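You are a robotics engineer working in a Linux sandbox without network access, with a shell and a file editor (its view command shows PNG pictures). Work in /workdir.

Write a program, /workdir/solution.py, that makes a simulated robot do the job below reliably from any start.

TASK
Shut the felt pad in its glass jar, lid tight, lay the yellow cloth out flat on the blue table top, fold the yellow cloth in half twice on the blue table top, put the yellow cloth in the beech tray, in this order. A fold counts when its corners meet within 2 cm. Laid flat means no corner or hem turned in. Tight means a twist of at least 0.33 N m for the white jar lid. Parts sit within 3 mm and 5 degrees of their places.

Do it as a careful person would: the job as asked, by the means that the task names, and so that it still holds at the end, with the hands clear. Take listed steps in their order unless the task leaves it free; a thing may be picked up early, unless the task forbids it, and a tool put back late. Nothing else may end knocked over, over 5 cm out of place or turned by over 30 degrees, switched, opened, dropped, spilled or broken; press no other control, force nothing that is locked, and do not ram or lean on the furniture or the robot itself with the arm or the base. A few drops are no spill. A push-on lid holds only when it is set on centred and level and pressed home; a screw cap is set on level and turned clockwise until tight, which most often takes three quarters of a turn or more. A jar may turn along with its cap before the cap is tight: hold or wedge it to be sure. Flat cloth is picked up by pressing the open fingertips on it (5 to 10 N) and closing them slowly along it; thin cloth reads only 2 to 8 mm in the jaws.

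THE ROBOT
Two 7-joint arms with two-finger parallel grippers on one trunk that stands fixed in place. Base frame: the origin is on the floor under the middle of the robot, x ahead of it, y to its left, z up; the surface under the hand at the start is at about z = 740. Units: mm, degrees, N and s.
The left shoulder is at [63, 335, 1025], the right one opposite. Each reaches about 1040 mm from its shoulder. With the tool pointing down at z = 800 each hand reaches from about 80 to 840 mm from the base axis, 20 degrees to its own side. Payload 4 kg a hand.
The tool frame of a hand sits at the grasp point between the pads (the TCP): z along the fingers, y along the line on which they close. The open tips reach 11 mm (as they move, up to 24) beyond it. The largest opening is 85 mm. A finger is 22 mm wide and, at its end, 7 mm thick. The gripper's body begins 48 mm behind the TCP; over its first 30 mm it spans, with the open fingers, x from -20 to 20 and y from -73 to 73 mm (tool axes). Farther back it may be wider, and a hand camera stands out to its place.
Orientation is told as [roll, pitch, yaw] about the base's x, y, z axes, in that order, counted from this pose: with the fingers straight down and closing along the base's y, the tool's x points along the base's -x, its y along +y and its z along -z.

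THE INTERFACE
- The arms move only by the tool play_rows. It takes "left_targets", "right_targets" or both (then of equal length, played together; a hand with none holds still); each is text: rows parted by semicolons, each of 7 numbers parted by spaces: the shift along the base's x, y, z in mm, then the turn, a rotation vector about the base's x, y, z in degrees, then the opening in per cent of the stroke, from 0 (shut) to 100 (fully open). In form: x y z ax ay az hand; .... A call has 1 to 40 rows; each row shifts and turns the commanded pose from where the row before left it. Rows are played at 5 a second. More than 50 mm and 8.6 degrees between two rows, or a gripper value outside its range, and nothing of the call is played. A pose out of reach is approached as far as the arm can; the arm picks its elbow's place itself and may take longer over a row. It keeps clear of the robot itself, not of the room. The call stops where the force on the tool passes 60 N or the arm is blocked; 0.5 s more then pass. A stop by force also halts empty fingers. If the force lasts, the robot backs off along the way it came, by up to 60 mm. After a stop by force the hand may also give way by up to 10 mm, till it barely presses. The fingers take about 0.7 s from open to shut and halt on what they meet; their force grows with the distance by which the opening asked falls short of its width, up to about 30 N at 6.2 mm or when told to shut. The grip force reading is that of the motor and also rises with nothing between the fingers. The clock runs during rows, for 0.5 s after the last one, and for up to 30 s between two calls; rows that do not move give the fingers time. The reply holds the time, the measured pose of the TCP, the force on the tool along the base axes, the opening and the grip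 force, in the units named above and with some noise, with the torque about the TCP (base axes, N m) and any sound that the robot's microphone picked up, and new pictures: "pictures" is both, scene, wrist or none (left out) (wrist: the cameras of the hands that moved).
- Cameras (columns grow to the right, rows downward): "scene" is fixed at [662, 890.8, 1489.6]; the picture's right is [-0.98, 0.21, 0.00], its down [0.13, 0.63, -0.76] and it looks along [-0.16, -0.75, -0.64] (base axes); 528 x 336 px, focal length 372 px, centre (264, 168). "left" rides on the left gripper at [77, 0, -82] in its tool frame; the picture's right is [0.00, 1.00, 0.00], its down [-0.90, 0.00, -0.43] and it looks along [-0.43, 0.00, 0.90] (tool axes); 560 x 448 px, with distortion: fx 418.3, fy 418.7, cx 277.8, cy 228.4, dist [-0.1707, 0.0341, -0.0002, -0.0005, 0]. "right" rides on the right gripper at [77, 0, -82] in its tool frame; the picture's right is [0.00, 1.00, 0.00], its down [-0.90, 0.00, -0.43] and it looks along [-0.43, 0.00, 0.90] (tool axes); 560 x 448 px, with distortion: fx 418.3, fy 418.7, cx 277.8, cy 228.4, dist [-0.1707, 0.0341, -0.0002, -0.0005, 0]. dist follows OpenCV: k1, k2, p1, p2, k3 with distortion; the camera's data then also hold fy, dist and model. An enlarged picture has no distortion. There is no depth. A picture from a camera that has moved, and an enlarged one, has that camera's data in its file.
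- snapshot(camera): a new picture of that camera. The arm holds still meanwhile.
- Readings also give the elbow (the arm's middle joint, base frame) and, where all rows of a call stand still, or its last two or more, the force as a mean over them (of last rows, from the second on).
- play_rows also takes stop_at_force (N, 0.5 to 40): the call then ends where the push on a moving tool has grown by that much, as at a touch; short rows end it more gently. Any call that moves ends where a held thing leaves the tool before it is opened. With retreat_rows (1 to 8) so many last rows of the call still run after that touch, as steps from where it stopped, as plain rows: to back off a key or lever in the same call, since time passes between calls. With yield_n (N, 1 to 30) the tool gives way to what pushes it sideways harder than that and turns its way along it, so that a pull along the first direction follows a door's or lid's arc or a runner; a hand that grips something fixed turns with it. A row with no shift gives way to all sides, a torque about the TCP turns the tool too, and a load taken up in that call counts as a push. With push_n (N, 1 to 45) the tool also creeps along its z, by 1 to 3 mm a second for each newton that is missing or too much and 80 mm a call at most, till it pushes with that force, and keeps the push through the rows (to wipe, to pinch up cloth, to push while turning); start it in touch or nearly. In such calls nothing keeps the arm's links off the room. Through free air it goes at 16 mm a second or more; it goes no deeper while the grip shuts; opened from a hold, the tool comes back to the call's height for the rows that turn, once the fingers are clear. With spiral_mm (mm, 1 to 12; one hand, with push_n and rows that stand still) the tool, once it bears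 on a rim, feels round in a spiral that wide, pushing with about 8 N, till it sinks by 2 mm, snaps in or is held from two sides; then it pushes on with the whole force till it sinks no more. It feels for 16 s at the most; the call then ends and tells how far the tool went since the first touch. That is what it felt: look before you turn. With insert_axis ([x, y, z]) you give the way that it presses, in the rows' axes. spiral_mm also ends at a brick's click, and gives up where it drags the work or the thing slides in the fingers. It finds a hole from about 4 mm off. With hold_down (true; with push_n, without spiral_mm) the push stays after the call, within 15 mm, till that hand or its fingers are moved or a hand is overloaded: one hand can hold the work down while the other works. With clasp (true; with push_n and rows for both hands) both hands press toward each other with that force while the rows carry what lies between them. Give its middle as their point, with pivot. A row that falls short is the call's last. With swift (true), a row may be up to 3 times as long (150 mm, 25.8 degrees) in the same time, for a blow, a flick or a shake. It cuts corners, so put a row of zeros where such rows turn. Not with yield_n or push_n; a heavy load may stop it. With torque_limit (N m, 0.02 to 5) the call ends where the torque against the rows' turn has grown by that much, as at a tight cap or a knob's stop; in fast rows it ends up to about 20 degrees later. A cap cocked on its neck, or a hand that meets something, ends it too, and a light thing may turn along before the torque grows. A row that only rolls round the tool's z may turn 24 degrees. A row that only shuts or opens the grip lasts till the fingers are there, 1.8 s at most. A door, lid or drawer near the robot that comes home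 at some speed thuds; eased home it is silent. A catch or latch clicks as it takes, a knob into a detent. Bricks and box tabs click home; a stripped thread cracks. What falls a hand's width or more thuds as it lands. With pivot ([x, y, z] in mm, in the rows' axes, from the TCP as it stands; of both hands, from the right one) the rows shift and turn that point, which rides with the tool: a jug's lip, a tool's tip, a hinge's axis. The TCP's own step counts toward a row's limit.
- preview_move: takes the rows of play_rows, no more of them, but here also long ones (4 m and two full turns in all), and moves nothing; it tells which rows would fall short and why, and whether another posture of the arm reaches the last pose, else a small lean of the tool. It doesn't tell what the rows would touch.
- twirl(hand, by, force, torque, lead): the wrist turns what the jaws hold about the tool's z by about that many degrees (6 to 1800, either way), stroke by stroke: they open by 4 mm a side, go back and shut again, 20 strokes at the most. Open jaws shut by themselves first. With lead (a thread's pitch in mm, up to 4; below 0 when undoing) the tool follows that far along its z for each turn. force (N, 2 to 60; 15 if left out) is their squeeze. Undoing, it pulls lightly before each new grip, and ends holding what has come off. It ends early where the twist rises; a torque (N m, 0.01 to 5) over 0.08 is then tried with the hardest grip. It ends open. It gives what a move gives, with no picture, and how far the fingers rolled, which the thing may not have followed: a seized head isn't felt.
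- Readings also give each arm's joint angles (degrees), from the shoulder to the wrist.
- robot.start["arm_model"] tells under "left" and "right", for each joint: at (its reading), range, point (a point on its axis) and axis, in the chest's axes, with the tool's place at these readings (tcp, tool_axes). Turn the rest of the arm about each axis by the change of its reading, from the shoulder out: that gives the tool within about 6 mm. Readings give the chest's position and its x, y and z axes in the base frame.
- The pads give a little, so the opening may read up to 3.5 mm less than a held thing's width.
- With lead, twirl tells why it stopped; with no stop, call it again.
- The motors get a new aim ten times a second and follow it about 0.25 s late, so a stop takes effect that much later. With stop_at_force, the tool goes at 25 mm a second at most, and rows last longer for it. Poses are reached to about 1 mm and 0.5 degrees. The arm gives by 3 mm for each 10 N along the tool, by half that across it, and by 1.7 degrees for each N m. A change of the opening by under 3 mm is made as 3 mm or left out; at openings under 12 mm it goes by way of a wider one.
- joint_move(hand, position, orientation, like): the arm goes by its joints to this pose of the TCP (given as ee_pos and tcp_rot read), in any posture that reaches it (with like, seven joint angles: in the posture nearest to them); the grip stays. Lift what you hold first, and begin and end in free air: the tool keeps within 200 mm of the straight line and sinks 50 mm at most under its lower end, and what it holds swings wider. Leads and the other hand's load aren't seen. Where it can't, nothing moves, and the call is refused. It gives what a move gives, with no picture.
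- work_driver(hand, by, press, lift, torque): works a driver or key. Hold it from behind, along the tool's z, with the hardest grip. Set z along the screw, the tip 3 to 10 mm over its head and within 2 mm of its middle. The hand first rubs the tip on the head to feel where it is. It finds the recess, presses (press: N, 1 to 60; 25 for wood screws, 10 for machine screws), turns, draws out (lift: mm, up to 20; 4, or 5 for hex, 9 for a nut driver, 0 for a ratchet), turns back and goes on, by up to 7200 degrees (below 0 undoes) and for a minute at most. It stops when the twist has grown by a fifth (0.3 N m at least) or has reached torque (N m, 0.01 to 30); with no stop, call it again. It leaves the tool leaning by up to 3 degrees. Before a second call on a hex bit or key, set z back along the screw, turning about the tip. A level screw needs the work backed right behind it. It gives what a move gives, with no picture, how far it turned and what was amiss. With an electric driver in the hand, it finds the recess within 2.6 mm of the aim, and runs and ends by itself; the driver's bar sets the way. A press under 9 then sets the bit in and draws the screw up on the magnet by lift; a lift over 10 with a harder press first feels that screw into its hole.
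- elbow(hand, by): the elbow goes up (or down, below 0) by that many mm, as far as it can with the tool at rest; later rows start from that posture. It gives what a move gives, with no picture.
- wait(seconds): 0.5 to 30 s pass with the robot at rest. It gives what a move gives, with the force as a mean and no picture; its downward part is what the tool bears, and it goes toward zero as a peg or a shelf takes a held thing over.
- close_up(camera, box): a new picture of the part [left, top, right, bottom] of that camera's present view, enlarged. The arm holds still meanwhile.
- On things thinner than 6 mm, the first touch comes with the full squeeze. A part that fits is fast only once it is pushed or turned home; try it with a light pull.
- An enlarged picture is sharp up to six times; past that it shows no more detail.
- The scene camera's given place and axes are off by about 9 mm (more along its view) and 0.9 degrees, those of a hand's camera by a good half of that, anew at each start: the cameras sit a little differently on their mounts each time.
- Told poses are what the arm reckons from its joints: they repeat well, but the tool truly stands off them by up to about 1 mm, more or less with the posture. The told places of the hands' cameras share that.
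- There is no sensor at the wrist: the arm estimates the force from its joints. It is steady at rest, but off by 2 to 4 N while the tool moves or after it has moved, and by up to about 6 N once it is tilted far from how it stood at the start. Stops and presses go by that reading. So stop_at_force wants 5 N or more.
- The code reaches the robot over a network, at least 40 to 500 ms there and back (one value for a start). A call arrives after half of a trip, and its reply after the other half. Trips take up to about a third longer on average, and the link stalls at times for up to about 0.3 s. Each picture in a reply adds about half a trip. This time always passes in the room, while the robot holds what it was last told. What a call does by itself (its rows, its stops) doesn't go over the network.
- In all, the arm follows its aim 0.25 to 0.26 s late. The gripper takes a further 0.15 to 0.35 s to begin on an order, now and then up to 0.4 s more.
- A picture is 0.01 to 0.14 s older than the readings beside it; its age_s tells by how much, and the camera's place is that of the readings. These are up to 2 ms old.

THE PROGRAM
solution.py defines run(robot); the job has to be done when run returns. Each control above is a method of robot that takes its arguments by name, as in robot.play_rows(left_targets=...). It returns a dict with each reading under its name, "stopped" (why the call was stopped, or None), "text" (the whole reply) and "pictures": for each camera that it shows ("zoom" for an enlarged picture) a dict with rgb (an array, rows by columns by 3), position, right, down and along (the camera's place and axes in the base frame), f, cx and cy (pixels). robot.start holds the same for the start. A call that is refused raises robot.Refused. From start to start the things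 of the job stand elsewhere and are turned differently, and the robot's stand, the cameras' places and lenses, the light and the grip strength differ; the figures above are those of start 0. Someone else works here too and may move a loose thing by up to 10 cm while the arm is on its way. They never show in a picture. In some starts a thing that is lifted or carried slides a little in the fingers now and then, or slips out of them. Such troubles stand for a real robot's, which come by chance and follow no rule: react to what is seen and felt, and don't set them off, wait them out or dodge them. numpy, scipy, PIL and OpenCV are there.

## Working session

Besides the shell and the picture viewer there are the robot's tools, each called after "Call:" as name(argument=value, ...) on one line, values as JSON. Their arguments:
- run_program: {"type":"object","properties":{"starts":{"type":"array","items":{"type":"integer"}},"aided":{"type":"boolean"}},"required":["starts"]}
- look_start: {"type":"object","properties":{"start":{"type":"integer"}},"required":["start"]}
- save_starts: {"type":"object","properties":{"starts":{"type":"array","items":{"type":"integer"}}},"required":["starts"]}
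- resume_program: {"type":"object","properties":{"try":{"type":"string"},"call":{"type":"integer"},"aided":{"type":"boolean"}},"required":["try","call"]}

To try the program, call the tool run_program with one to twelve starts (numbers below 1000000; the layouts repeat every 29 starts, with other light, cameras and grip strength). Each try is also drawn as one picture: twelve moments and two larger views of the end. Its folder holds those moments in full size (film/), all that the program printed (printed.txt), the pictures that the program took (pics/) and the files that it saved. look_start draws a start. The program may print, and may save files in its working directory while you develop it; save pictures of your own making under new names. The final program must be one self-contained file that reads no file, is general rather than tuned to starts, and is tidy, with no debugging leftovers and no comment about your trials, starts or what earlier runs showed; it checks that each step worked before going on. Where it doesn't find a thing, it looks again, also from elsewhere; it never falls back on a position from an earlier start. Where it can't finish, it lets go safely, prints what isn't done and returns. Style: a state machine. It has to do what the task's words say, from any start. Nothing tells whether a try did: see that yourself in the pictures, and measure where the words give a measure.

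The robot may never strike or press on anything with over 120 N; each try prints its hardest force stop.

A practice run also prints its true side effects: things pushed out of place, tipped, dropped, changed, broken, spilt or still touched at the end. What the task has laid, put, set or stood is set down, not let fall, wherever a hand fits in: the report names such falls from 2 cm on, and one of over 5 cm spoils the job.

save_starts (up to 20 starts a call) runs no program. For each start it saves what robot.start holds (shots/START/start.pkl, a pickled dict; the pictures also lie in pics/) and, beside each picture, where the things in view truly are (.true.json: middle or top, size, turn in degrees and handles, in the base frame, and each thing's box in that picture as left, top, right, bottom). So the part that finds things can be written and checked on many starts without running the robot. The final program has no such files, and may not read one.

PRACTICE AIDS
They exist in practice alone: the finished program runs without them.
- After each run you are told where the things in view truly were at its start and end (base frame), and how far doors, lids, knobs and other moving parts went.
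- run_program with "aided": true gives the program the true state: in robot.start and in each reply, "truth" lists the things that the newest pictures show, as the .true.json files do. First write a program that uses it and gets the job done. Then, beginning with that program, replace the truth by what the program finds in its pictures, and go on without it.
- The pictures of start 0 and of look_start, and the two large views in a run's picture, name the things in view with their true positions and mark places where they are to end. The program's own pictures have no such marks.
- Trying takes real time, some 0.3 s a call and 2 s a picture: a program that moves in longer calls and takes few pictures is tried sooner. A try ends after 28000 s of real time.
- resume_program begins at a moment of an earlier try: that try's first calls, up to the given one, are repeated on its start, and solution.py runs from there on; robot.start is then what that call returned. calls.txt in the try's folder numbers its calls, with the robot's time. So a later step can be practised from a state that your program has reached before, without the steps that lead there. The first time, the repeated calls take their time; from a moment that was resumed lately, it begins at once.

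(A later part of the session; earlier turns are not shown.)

```bash
cd /workdir; cat src/g_cloth.py
```

```text
# ---------------------------------------------------------------- the cloth

PRESS = {1: 8.0, 2: 10.0, 4: 15.0}  # the force with which the fingertips are set on so many layers
PEEKAT = lambda cloth, tag: None


def is_flat(outline, rippled=False):
    """Whether the outline is that of the whole cloth, with no corner or hem turned in; it may be allowed a ripple."""
    corners = outline.corners()
    rim = [xy for k in range(4) for xy in np.linspace(corners[k - 1], corners[k], 9)]
    lacks = np.tile(FLAT, 2) - sides_of(corners)
    full = outline.share > 0.975 and lacks.max() < 18.5 if rippled else outline.share > 0.988 and lacks.max() < 14.5
    return bool(outline.whole and full and lacks.min() > -11.0 and lacks[::2].mean() < 16.0
                and min(map(outline.depth, corners)) > -8.0 and min(map(outline.depth, rim)) > -9.5)


@dataclass
class Fold:
    """Folded cloth: the way that its last crease faces, and on which sides of that (1 is left) its own corners lie."""
    crease: np.ndarray
    sides: tuple

    def stacks(self, corners):
        """Which of these four corners of the outline are those where the cloth's own corners meet."""
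        return [int((corners @ (side * left_of(self.crease) - self.crease)).argmax()) for side in self.sides]

    def miss(self, outline):
        """Roughly by how much the corners miss each other, told by their tips and by the area that the cloth covers."""
        corners, layers = outline.corners(), 4 / len(self.sides)
        return max(600.0 * abs(outline.share * layers - 1.015), *(outline.stagger(corners[k]) for k in self.stacks(corners)))


def dog_ears(outline):
    """The corners that are turned in, of a cloth that lies almost flat."""
    corners = outline.corners()
    ways = [unit(unit(corners[k - 1] - corners[k]) + unit(corners[k - 3] - corners[k])) for k in range(4)]
    return [Corner(xy, left_of(inward), inward, inset=0.0, exact=True) for xy, inward in zip(corners, ways)
            if outline.share > 0.9 and outline.depth(xy) < -5.5]


def edge_corner(outline, index, sense, chord):
    along = unit(outline.way(index, sense) + chord)
    return Corner(outline.points[index], along, sense * left_of(along))


def tip_corner(outline, index):
    inward = turned(outline.way(index, 1), outline.angle(index) / 2)
    return Corner(outline.points[index], turned(inward, 45.0), turned(inward, -45.0), 45.0)


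def spreading_choices(outline, table, trail):
    """Pairs of places to take a crumpled cloth by, with their worth and whether the cloth is slack between them.
    Best are the two ends of a whole edge, and of a short one, which leaves the cloth lying handy for its first fold;
    next come a square corner and a point far along its edge, last any two tips.
    What trailed in the last lay hung free, so its corners are true ones, and single."""
    points, count = outline.points, len(outline.points)
    tips = [i for i in outline.tips() if table.margin(points[i]) > 0.0]
    square = {i: np.exp(-((outline.angle(i) - 90.0) / 22.0) ** 2) for i in tips}
    fresh = {i: np.clip(1.0 - ((points[i] - points) @ trail).max() / 220.0, 0.0, 1.0) if trail is not None else 0.0 for i in tips}
    for i in tips:
        fresh[i] = max(fresh[i], np.clip((cdist(points[[i]], points).max() - norm(CLOTH) + 16.0) / 10.0, 0.0, 1.0))
    for i, j in itertools.permutations(tips, 2):
        chord, arc = points[j] - points[i], outline.stretch(i, 1, 0.0, 2.0 * ((j - i) % count))
        bow = np.abs((arc - points[i]) @ left_of(unit(chord))).max()
        if CLOTH[1] - 55.0 < norm(chord) < CLOTH[0] + 14.0 and bow < 45.0:
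            keen = np.interp(outline.share, [0.6, 0.85], [1.0, 2.5])
            short = np.abs(CLOTH - 5.0 - norm(chord)).min()
            worth = 2.4 + square[i] + square[j] + keen * (0.7 * (fresh[i] + fresh[j]) - short / 60.0) - bow / 50.0
            worth += np.interp(outline.share, [0.95, 0.98], [0.5, 3.0]) * (norm(chord) < FLAT.mean())
            yield worth, [edge_corner(outline, i, 1, unit(chord)), edge_corner(outline, j, -1, -unit(chord))], False
    for i, sense in itertools.product(tips, (1, -1)):
        end = (i + sense * int(outline.straight(i, sense) / 2)) % count
        length = norm(points[end] - points[i])
        flap = np.radians(np.clip(2.0 * outline.angle(end) - 180.0, 1.0, 90.0))
        length = min(length, CLOTH[1]) - 15.0 - max(0.0, min((CLOTH.mean() - length) * np.cos(flap), HEM / np.tan(flap)))
        if length > 150.0 and outline.share < 0.8:
            far = (i + sense * int(length / 2)) % count
            chord = unit(points[far] - points[i])
            yield (square[i] * (0.8 + 1.5 * length / CLOTH[0] + fresh[i]),
                   [edge_corner(outline, i, sense, chord), edge_corner(outline, far, -sense, -chord)], False)
    for i, j in itertools.combinations(tips, 2):
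        apart = norm(points[i] - points[j])
        if 175.0 < apart < 400.0:
            worth = 0.3 + 0.3 * (square[i] + square[j]) + 0.4 * (square[i] * fresh[i] + square[j] * fresh[j])
            yield worth, [tip_corner(outline, i), tip_corner(outline, j)], True


class ClothWork:
    """Pinches the cloth up, lets it hang, and lays it down again: flat, folded, or in the tray."""

    def __init__(self, cell):
        self.cell, self.arms = cell, cell.arms
        self.chance = np.random.default_rng(1)
        self.trail = None
        self.shares, self.pulled, self.swept, self.slid = [], [], False, False
        self.folded = self.expected = None
        self.deeper = 0.0

    def zone(self):
        """The free part of the top, between the jar at its left end and the tray."""
        cell, top = self.cell, self.cell.top
        left = max([-top.half[0] + 30.0] + [top.local(xy)[0] + 68.0 for disc, xy in cell.places.items() if disc is SHUT_JAR])
        right = top.local(cell.tray.corners)[:, 0].min() - 12.0
        left = min(left, right - 425.0)
        return Patch(top.point((left + right) / 2, 0.0), top.u, np.array([(right - left) / 2, top.half[1] - 22.0]))

    @cached_property
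    def edge_costs(self):
        return edge_costs(self.cell.table(), self.zone())

    def look(self, level=TOP + 2.0):
        cell = self.cell
        near = next(xy for xy in (self.expected, cell.outline and cell.outline.middle, self.zone().centre) if xy is not None)
        self.expected = None
        return cell.look_at_cloth(near, level, closely=bool(self.folded))

    def rehearse(self, route):
        """Whether the robot itself finds that the hands can go from rest along this route, and back."""
        cell, top = self.cell, self.cell.top
        cell.retire()
        return self.arms.can_play({side: top.way(side, self.arms.pose(side), first.raised(70.0), PINCH)
                                   + [Step(poses[side]) for poses in route] + top.way(side, route[-1][side], top.rest(side))[:2]
                                   for side, first in route[0].items()})

    def pick(self, plans):
        """The first of the plans that passes its rehearsal, or None. No way to take the cloth up is tried over twice."""
        tried = []
        for plan in itertools.islice(plans, 40):
            if tried.count(id(plan.lift)) < 2 and len(tried) < 8:
                tried.append(id(plan.lift))
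                if self.rehearse([plan.carry.holds, *plan.lift, *plan.run]):
                    return plan
        return None

    def plan(self, outline, corners, lay):
        """The best way to lay the cloth. Unless that is to leave it flat, its trailing edge has to be handy for the next."""
        def onward(plan):
            cost = np.interp(bearing(-plan.lane.way), *self.edge_costs, period=360.0)
            return cost * plan.flipped if lay.whole else 0.5 * max(0.0, cost - 220.0)

        return self.pick(plans_to_lay(self.cell.table(), self.zone(), outline, corners, lay, onward))

    def set_on(self, poses, gap):
        """Takes the hands to just above these poses on the cloth."""
        if not self.cell.travel({side: pose.raised(70.0) for side, pose in poses.items()}, gap):
            raise Trouble("the hands can't get to the cloth")
        self.arms.go({side: [Step(pose.raised(12.0), speed=150.0)] for side, pose in poses.items()}, tolerance=12.0)

    def press(self, holds, force=PRESS[1]):
        """Presses the open fingertips down on the cloth. Returns the reading that stands for this force."""
        arms = self.arms
        free = {side: arms.force(side)[2] for side in holds}
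        push = force + float(np.clip(max(free.values()), 0.0, 5.0)) * (force > 9.0)
        for rows in (9, 4, 4):
            arms.play({side: [Step(rows=rows)] for side in holds}, push_n=push, insert_axis=DOWN)
            if all(arms.force(side)[2] > min(push - 1.5, free[side] + force - 2.5) for side in holds):
                break
        return push

    def gather(self, holds, force):
        """Presses the open fingertips on the cloth and closes them along it, which raises a ridge between them."""
        arms = self.arms
        push = self.press(holds, force) + 1.0
        arms.play({side: [Step(hold.gathered(arms.pose(side), 14.0), 14.0, rows=6, ramp=True), Step(rows=2)]
                   for side, hold in holds.items()}, push_n=push, insert_axis=DOWN)
        PEEKAT(self, 'half')
        return push

    def clamp(self, sides, push=0.0):
        """Shuts the fingers on the ridge: as the hand eases off the top, or with a push that keeps all layers in."""
        arms = self.arms
        if push:
            arms.play({side: [Step(gap=0.0), Step(rows=3)] for side in sides}, push_n=push, insert_axis=DOWN)
            self.squeeze(sides, push_n=push, insert_axis=DOWN)
        else:
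            arms.play({side: [Step(gap=0.0), Step(arms.pose(side).raised(5.0), rows=3), Step(rows=2)] for side in sides})
        self.squeeze(sides)
        PEEKAT(self, 'shut')

    def squeeze(self, sides, **pushing):
        """The fingers halt on bunched cloth, which then gives way; they are eased and shut again till they are firm."""
        arms = self.arms
        for _ in range(2 if pushing else 3):
            slack = [side for side in sides if arms.grip(side) < 17.0]
            if slack:
                arms.play({side: [Step(gap=max(4.0, arms.gap(side) + 1.0)), Step(gap=0.0),
                                  Step(rows=3) if pushing else Step(arms.pose(side).raised(1.5), rows=2)] for side in slack}, **pushing)

    def catch(self, side):
        """Shuts the hand's fingers on the tent into which the other hand raises the cloth."""
        arms = self.arms
        arms.play({OTHER[side]: [Step(arms.pose(OTHER[side]).raised(50.0), speed=60.0), Step(rows=2)], side: [Step(gap=60.0)]})
        PEEKAT(self, 'tent')
        arms.play({side: [Step(gap=20.0, rows=2, ramp=True), Step(gap=0.0, rows=4)]})
        self.squeeze([side])

    def pinch(self, holds):
        """Takes hold of the cloth. Several layers are pressed till the fingers are shut, unless that stalls them.
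        Of loose layers a pinch gets only the upper one, so a hand at such an edge waits for the other to raise them."""
        firm = {side: hold for side, hold in holds.items() if not hold.corner.loose}
        layers = max(hold.corner.layers for hold in holds.values())
        self.set_on(holds, PINCH)
        push = self.gather(firm, PRESS[layers])
        self.clamp(firm, push * (layers > 1 and max(map(self.arms.gap, firm)) < 35.0))
        for side in holds.keys() - firm.keys():
            self.catch(side)
        self.deeper = 0.0 if self.holds_all(holds) else (self.deeper + 5.0) % 15.0
        if not self.holds_all(holds):
            self.release({side: -hold.closing for side, hold in holds.items()})
            raise Trouble("the fingers caught no cloth")

    def holds_all(self, holds):
        return all(self.arms.gap(side) > 1.2 for side in holds)

    def follow(self, route, speed):
        """Goes along a route with the cloth; a hand that loses it on the way goes on all the same."""
        ways = {side: [Step(poses[side], speed=speed) for poses in route] for side in route[0]}
        for _ in range(3):
            stopped = self.arms.play(ways)
            if not stopped:
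                return
            if "left the tool" not in stopped:
                break
            side = next(iter(ways))
            gaps = [norm(step.pose.p - self.arms.pose(side).p) for step in ways[side] if step.pose]
            ways = {side: way[int(np.argmin(gaps)):] for side, way in ways.items()}
        raise Trouble(stopped)

    def release(self, outward, opening=PINCH, strokes=None):
        """Opens the fingers on the top with the inner one still, so that the outer one strokes the hem out."""
        arms = self.arms
        arms.play({side: [Step(rows=4)] for side in outward}, push_n=4.0, insert_axis=DOWN)
        shrunk = tip_length(0.0) - tip_length(opening)
        arms.play({side: [Step(arms.pose(side).shifted(at(way * opening / 2, 0.0) + shrunk * arms.pose(side).axes[:, 2]),
                               opening, rows=6, ramp=True), Step(rows=2)] for side, way in outward.items()},
                  push_n=4.0, insert_axis=DOWN)
        PEEKAT(self, 'opened')
        if strokes:
            arms.play({side: [Step(arms.pose(side).shifted(at(shift, 0.0)), speed=30.0), Step(rows=1)] for side, shift in strokes.items()},
                      push_n=6.0, insert_axis=DOWN)
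        arms.play({side: [Step(arms.pose(side).raised(70.0), speed=150.0)] for side in outward})

    def slip_off(self, sides):
        """Opens leaning fingers a little, the lower one staying where it is, and draws them back off the fold."""
        ways = {}
        for side in sides:
            pose = self.arms.pose(side)
            opened = pose.shifted(pose.axes[:, 1] * np.sign(pose.axes[2, 1]) * 10.0)
            clear = opened.shifted(-50.0 * pose.axes[:, 2])
            ways[side] = [Step(opened, 24.0, rows=4, ramp=True), Step(rows=2), Step(clear, speed=50.0), Step(clear.raised(50.0))]
        self.arms.play(ways)
        PEEKAT(self, 'opened')

    def stretch(self, plan):
        """Moves the hands apart till the cloth is taut between them; returns the way down for that span."""
        carry, lay, arms = plan.carry, plan.lay, self.arms
        height = TOP + lay.tail + 70.0
        wide = replace(carry, spread=lay.span / carry.span)
        out = np.diff([carry.points(plan.hub)["left"], wide.points(plan.hub)["left"]], axis=0)[0]
        leans = wide.poses(wide.points(plan.hub), height)
        self.follow([{side: leans[side].shifted(at(out * k, 0.0)) for side, k in zip(SIDES, (-1, 1))}], 200.0)
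        arms.play({side: [Step(leans[side], speed=20.0)] for side in SIDES}, stop_at_force=5.0)
        tips = [arms.pose(side).p + arms.pose(side).axes @ carry.holds[side].tip for side in SIDES]
        carry.spread = (norm(tips[0] - tips[1]) - 4.0) / carry.span
        lanes = [plan.lane, *sorted((lane for lane in lay.lanes(carry.table) if lane.way @ plan.lane.way > 0.9),
                                    key=lambda lane: norm(lane.edge - plan.lane.edge))]
        shifts = np.outer([0.0, 1.0, -1.0], unit(out) * (lay.span - carry.span * carry.spread) / 2)
        runs = (carry.run(replace(lane, start=lane.start + shift, edge=lane.edge + shift), lay) for lane in lanes for shift in shifts)
        return next(filter(self.can_follow, itertools.islice(filter(None, runs), 5)), None) or self.narrowed(plan)

    def narrowed(self, plan):
        """The plan's own way down, with the hands drawn together to the span that the cloth allows."""
        inward = turned(plan.carry.holds["right"].point - plan.carry.middle, plan.carry.turn) * (plan.wide.spread - plan.carry.spread)
        run = [{"left": poses["left"].shifted(at(inward, 0.0)), "right": poses["right"].shifted(at(-inward, 0.0))} for poses in plan.run]
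        if not self.can_follow(run):
            raise Trouble("the cloth can't be laid at this span")
        return run

    def can_follow(self, route):
        return self.arms.can_play({side: [Step(poses[side]) for poses in route] for side in route[0]})

    def lay_down(self, plan):
        """Takes the cloth up and lays it out along the plan's lane."""
        carry, lane = plan.carry, plan.lane
        self.pinch(carry.holds)
        self.folded = None
        self.follow(plan.lift, 220.0)
        run = self.stretch(plan) if plan.lay.span > carry.span > 0.0 else plan.run
        if plan.lay.whole and not lane.over_edge:
            detour = carry.iron(plan.hub, lane, plan.lay)
            if detour and self.can_follow(detour):
                self.follow(detour, 160.0)
        self.follow(run[:1], 180.0)
        self.arms.call("wait", seconds=0.8)
        PEEKAT(self, 'hung')
        self.follow(run[1:4], 110.0 if plan.lay.folding else 160.0)
        PEEKAT(self, 'glide')
        self.follow(run[4:], 60.0)
        PEEKAT(self, 'landed')
        if plan.lay.folding:
            self.slip_off(carry.holds)
        else:
            strokes = {side: 15.0 * lane.way + 10.0 * unit(turned(hold.point - carry.middle, carry.turn))
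                       for side, hold in carry.holds.items()}
            self.release({side: -turned(hold.closing, carry.turn) for side, hold in carry.holds.items()},
                         PINCH, plan.lay.whole and strokes)
        self.trail, self.expected = lane.way, lane.edge + lane.way * plan.lay.length / 2
        self.pulled, self.swept, self.slid = [] if plan.lay.whole else [1.0], False, False

    def touch(self, corner, outline, shift):
        """Presses shut fingertips on the cloth at a corner, with a hand that can then go by `shift`. Returns it, or None."""
        for holds in sorted(pinches(self.cell.table(), [corner], outline, 1.0), key=cost_of):
            (side, hold), = holds.items()
            shut = hold.gathered(hold, 0.0)
            if self.rehearse([{side: shut}, {side: shut.shifted(at(shift, 0.0))}]):
                self.set_on({side: shut}, 0.0)
                self.press(holds)
                return side
        return None

    def sweep(self, corners, outline):
        """Opens the fingers on the cloth at each of the corners, so that the outer one strokes a dog-ear out."""
        for corner in corners:
            side = self.touch(corner, outline, -35.0 * corner.inward)
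            if side:
                self.release({side: -corner.inward}, 70.0)

    def pull(self, outline):
        """Pulls a pleat out between the two hands; the one on the hem presses lightly, to slip when the cloth is taut.
        Tells whether that was done."""
        arms = self.arms
        for poses, light, mover, stroke in itertools.islice(pulls(self.cell.table(), self.zone(), outline, self.trail), 6):
            if self.rehearse([poses, {**poses, mover: poses[mover].shifted(stroke)}]):
                self.set_on(poses, 0.0)
                pushes = {light: self.press(poses, 7.0), OTHER[light]: 17.0}
                arms.play({OTHER[mover]: [Step(rows=4)]}, push_n=pushes[OTHER[mover]], insert_axis=DOWN, hold_down=True)
                arms.play({mover: [Step(rows=3), Step(arms.pose(mover).shifted(stroke), speed=40.0), Step(rows=1)]},
                          push_n=pushes[mover], insert_axis=DOWN)
                arms.play({side: [Step(arms.pose(side).raised(70.0), speed=150.0)] for side in poses})
                return True
        return False

    def touch_up(self, outline):
        """Sets right cloth that lies mostly open, without taking it up: it is drawn in if it hangs over the front edge,
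        it is pulled for as long as that gains something, and its corners are swept once. Tells whether anything was done."""
        top = self.cell.top
        depths = top.local(outline.points)[:, 1]
        room = top.half[1] - 25.0 - depths.max()
        if outline.share > 0.5 and depths.min() < -top.half[1] - 8.0 and room > 25.0 and not self.slid:
            self.slid = True
            if self.slide(outline, top.v * min(room, 100.0)):
                return True
        if self.trail is not None and outline.share > max([0.7, *self.pulled]) + 0.008:
            self.pulled.append(outline.share)
            if self.pull(outline):
                return True
        if dog_ears(outline) and not self.swept:
            self.swept = True
            self.sweep(dog_ears(outline), outline)
            return True
        return False

    def handy_shift(self, outline):
        """The shift that takes the cloth to where it can best be pinched for a fold; None if it can't be anywhere."""
        table, zone, crease = self.cell.table(), self.zone(), self.folded.crease if self.folded else None
        places, found = zone.local(outline.points), []
        for u, v in itertools.product(*np.linspace(-zone.half - 8.0 - places.min(0), zone.half + 8.0 - places.max(0), 5).T):
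            shift = u * zone.u + v * zone.v
            moved = Outline(outline.points + shift)
            for holds in pinches(table, middle_line(moved.corners(), crease), moved, 1.0) if norm(shift) > 20.0 else ():
                found.append((cost_of(holds) + 0.1 * norm(moved.middle - zone.centre), shift))
        return min(found, key=lambda item: item[0])[1] if found else None

    def slide(self, outline, shift):
        """Draws the cloth over the top, with a fingertip at its leading edge. Tells whether that was done."""
        way = unit(shift)
        front = outline.points[(units(outline.points - outline.middle) @ way).argmax()]
        side = self.touch(Corner(front, left_of(way), -way, inset=0.0, outer=-20.0, exact=True), outline, shift)
        if side:
            goal = self.arms.pose(side).shifted(at(shift, 0.0))
            self.arms.play({side: [Step(goal, speed=60.0), Step(goal.raised(70.0), speed=150.0)]})
            self.expected = outline.middle + shift
        return bool(side)

    def lay_best(self, outline, choices, deeper=0.0):
        """Lays the cloth out by the best of these choices, taking it so much further in. Tells whether there was a way."""
        zone, plans = self.zone(), []
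        for worth, corners, slack in sorted(choices, key=lambda choice: -choice[0])[:14]:
            if plans and (len(plans) > 2 or worth < max(plan[0] for plan in plans)):
                break
            apart = norm(corners[0].point - corners[1].point)
            whole = apart > CLOTH[1] - (60.0 if outline.share > 0.55 else 28.0) and not slack
            outer = (14.0 if whole and outline.share > 0.7 else 7.0) + 1.4 * deeper
            corners = [replace(corner, inset=corner.inset + deeper, outer=outer) for corner in corners]
            for span in (370.0, 290.0) if slack else (TAUT, 0.0) if whole else (0.0,):
                lay = whole_lay(zone, corners, span) if whole else Lay(
                    zone, CLOTH[0], min(max(apart, span) + 70.0, 390.0), outer + HEM - 7.0, span, 0.3 if slack else 1.0)
                plan = self.plan(outline, corners, lay)
                if plan:
                    plans.append((worth - plan.cost / 130.0, plan))
                    break
        if plans:
            self.lay_down(max(plans)[1])
        return bool(plans)

    def spread_out(self, outline):
        """One round of opening the cloth up. After a round that gained nothing it is taken further in, where the fingers
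        get only its top layer; after several, it is shaken up by one tip."""
        self.shares.append(outline.share)
        near_misses = sum(share > 0.85 for share in self.shares)
        idle = [len(self.shares) > n and max(self.shares[-n:]) < min(self.shares[-n - 1] + 0.04, 0.8) for n in (1, 4)]
        whim = 2.5 if near_misses > 3 and outline.share > 0.85 else 0.3
        choices = [(worth + self.chance.uniform(0.0, whim if worth > 2.6 else 0.3), corners, slack)
                   for worth, corners, slack in spreading_choices(outline, self.cell.table(), self.trail)]
        if near_misses > 8 or idle[1] or not self.lay_best(outline, choices, self.deeper or 12.0 * idle[0]):
            self.drag(outline, self.chance.permutation(outline.tips()), self.deeper)

    def unfold(self, outline):
        """Opens the cloth again by the side that is opposite the last crease; a light pinch gets only its top layer."""
        corners = outline.corners()
        stacks = corners[self.folded.stacks(corners)]
        ends = max((side_corners(corners, k) for k in range(4)), key=lambda ends: ends[0].inward @ self.folded.crease)
        self.shares.clear()
        if not self.lay_best(outline, [(0.0, ends, False)], 8.0 + self.deeper):
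            self.drag(outline, sorted(outline.tips(), key=lambda i: cdist(outline.points[[i]], stacks).min()), 14.0)

    def drag(self, outline, tips, deeper):
        """Lifts the cloth with one hand by the first of these tips that can be had, and lays it along the front."""
        table, zone = self.cell.table(), self.zone()
        front = Patch(zone.point(0.0, -50.0), zone.u, zone.half - [0.0, 50.0])
        self.shares.clear()
        for index in tips:
            corner = tip_corner(outline, index)
            corner = replace(corner, inset=corner.inset + deeper, outer=corner.outer + deeper)
            plan = table.margin(corner.point) > -25.0 and self.plan(outline, [corner], Lay(front, CLOTH[0], 200.0, fussy=0.2))
            if plan:
                return self.lay_down(plan)
        raise Trouble("no part of the cloth can be pinched")

    def shove(self, outline):
        """Takes the tip of the heap that lies nearest to the small things over to the heap's far side."""
        cell = self.cell
        things = np.array(list(cell.places.values()))
        zone = self.zone()
        back = Patch(zone.point(zone.half[0] - 120.0, 60.0), zone.u, np.array([120.0, zone.half[1] - 60.0]))
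        for index in sorted(outline.tips(), key=lambda i: cdist(outline.points[i:i + 1], things).min()):
            corners = [tip_corner(outline, index)]
            plan = self.pick(plans_to_lay(cell.table(), zone, outline, corners, Lay(back, 200.0, 150.0, fussy=0.2)))
            if plan:
                return self.lay_down(plan)
        raise Trouble("the cloth can't be got out of the way")

    def fold(self, outline):
        """Lifts the cloth by both ends of its middle line, so that the halves hang evenly, and lays it down so.
        The lower half takes the longer way round the fingers, so it is given a little more. Tells whether there was a way."""
        crease = self.folded.crease if self.folded else None
        plan = self.pick(plans_to_fold(self.cell.table(), self.zone(), self.cell.tray, outline, crease, self.trail))
        if plan is None:
            return False
        way, turn = plan.lane.way, plan.carry.turn
        plan.carry.holds = {side: hold.shifted(at(turned(-3.0 * way, -turn), 0.0)) for side, hold in plan.carry.holds.items()}
        self.lay_down(plan)
        self.folded = Fold(way, (1, -1) if crease is None else (np.sign(-turned(crease, turn) @ left_of(way)),))
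        return True

    def tow(self, outline, tows_from):
        """Takes the folded cloth by its last crease and draws it along. Tells whether there was a way."""
        for holds, route, way in routes_to_tow(self.cell.table(), outline, self.folded.crease, tows_from)[:6]:
            if self.rehearse([holds, *route]):
                self.pinch(holds)
                self.follow(route[:-1], 130.0)
                self.follow(route[-1:], 60.0)
                self.release(dict.fromkeys(holds, way), 34.0)
                self.folded.crease, self.expected = way, next(iter(route[-1].values())).p[:2] - 55.0 * way
                return True
        return False
```

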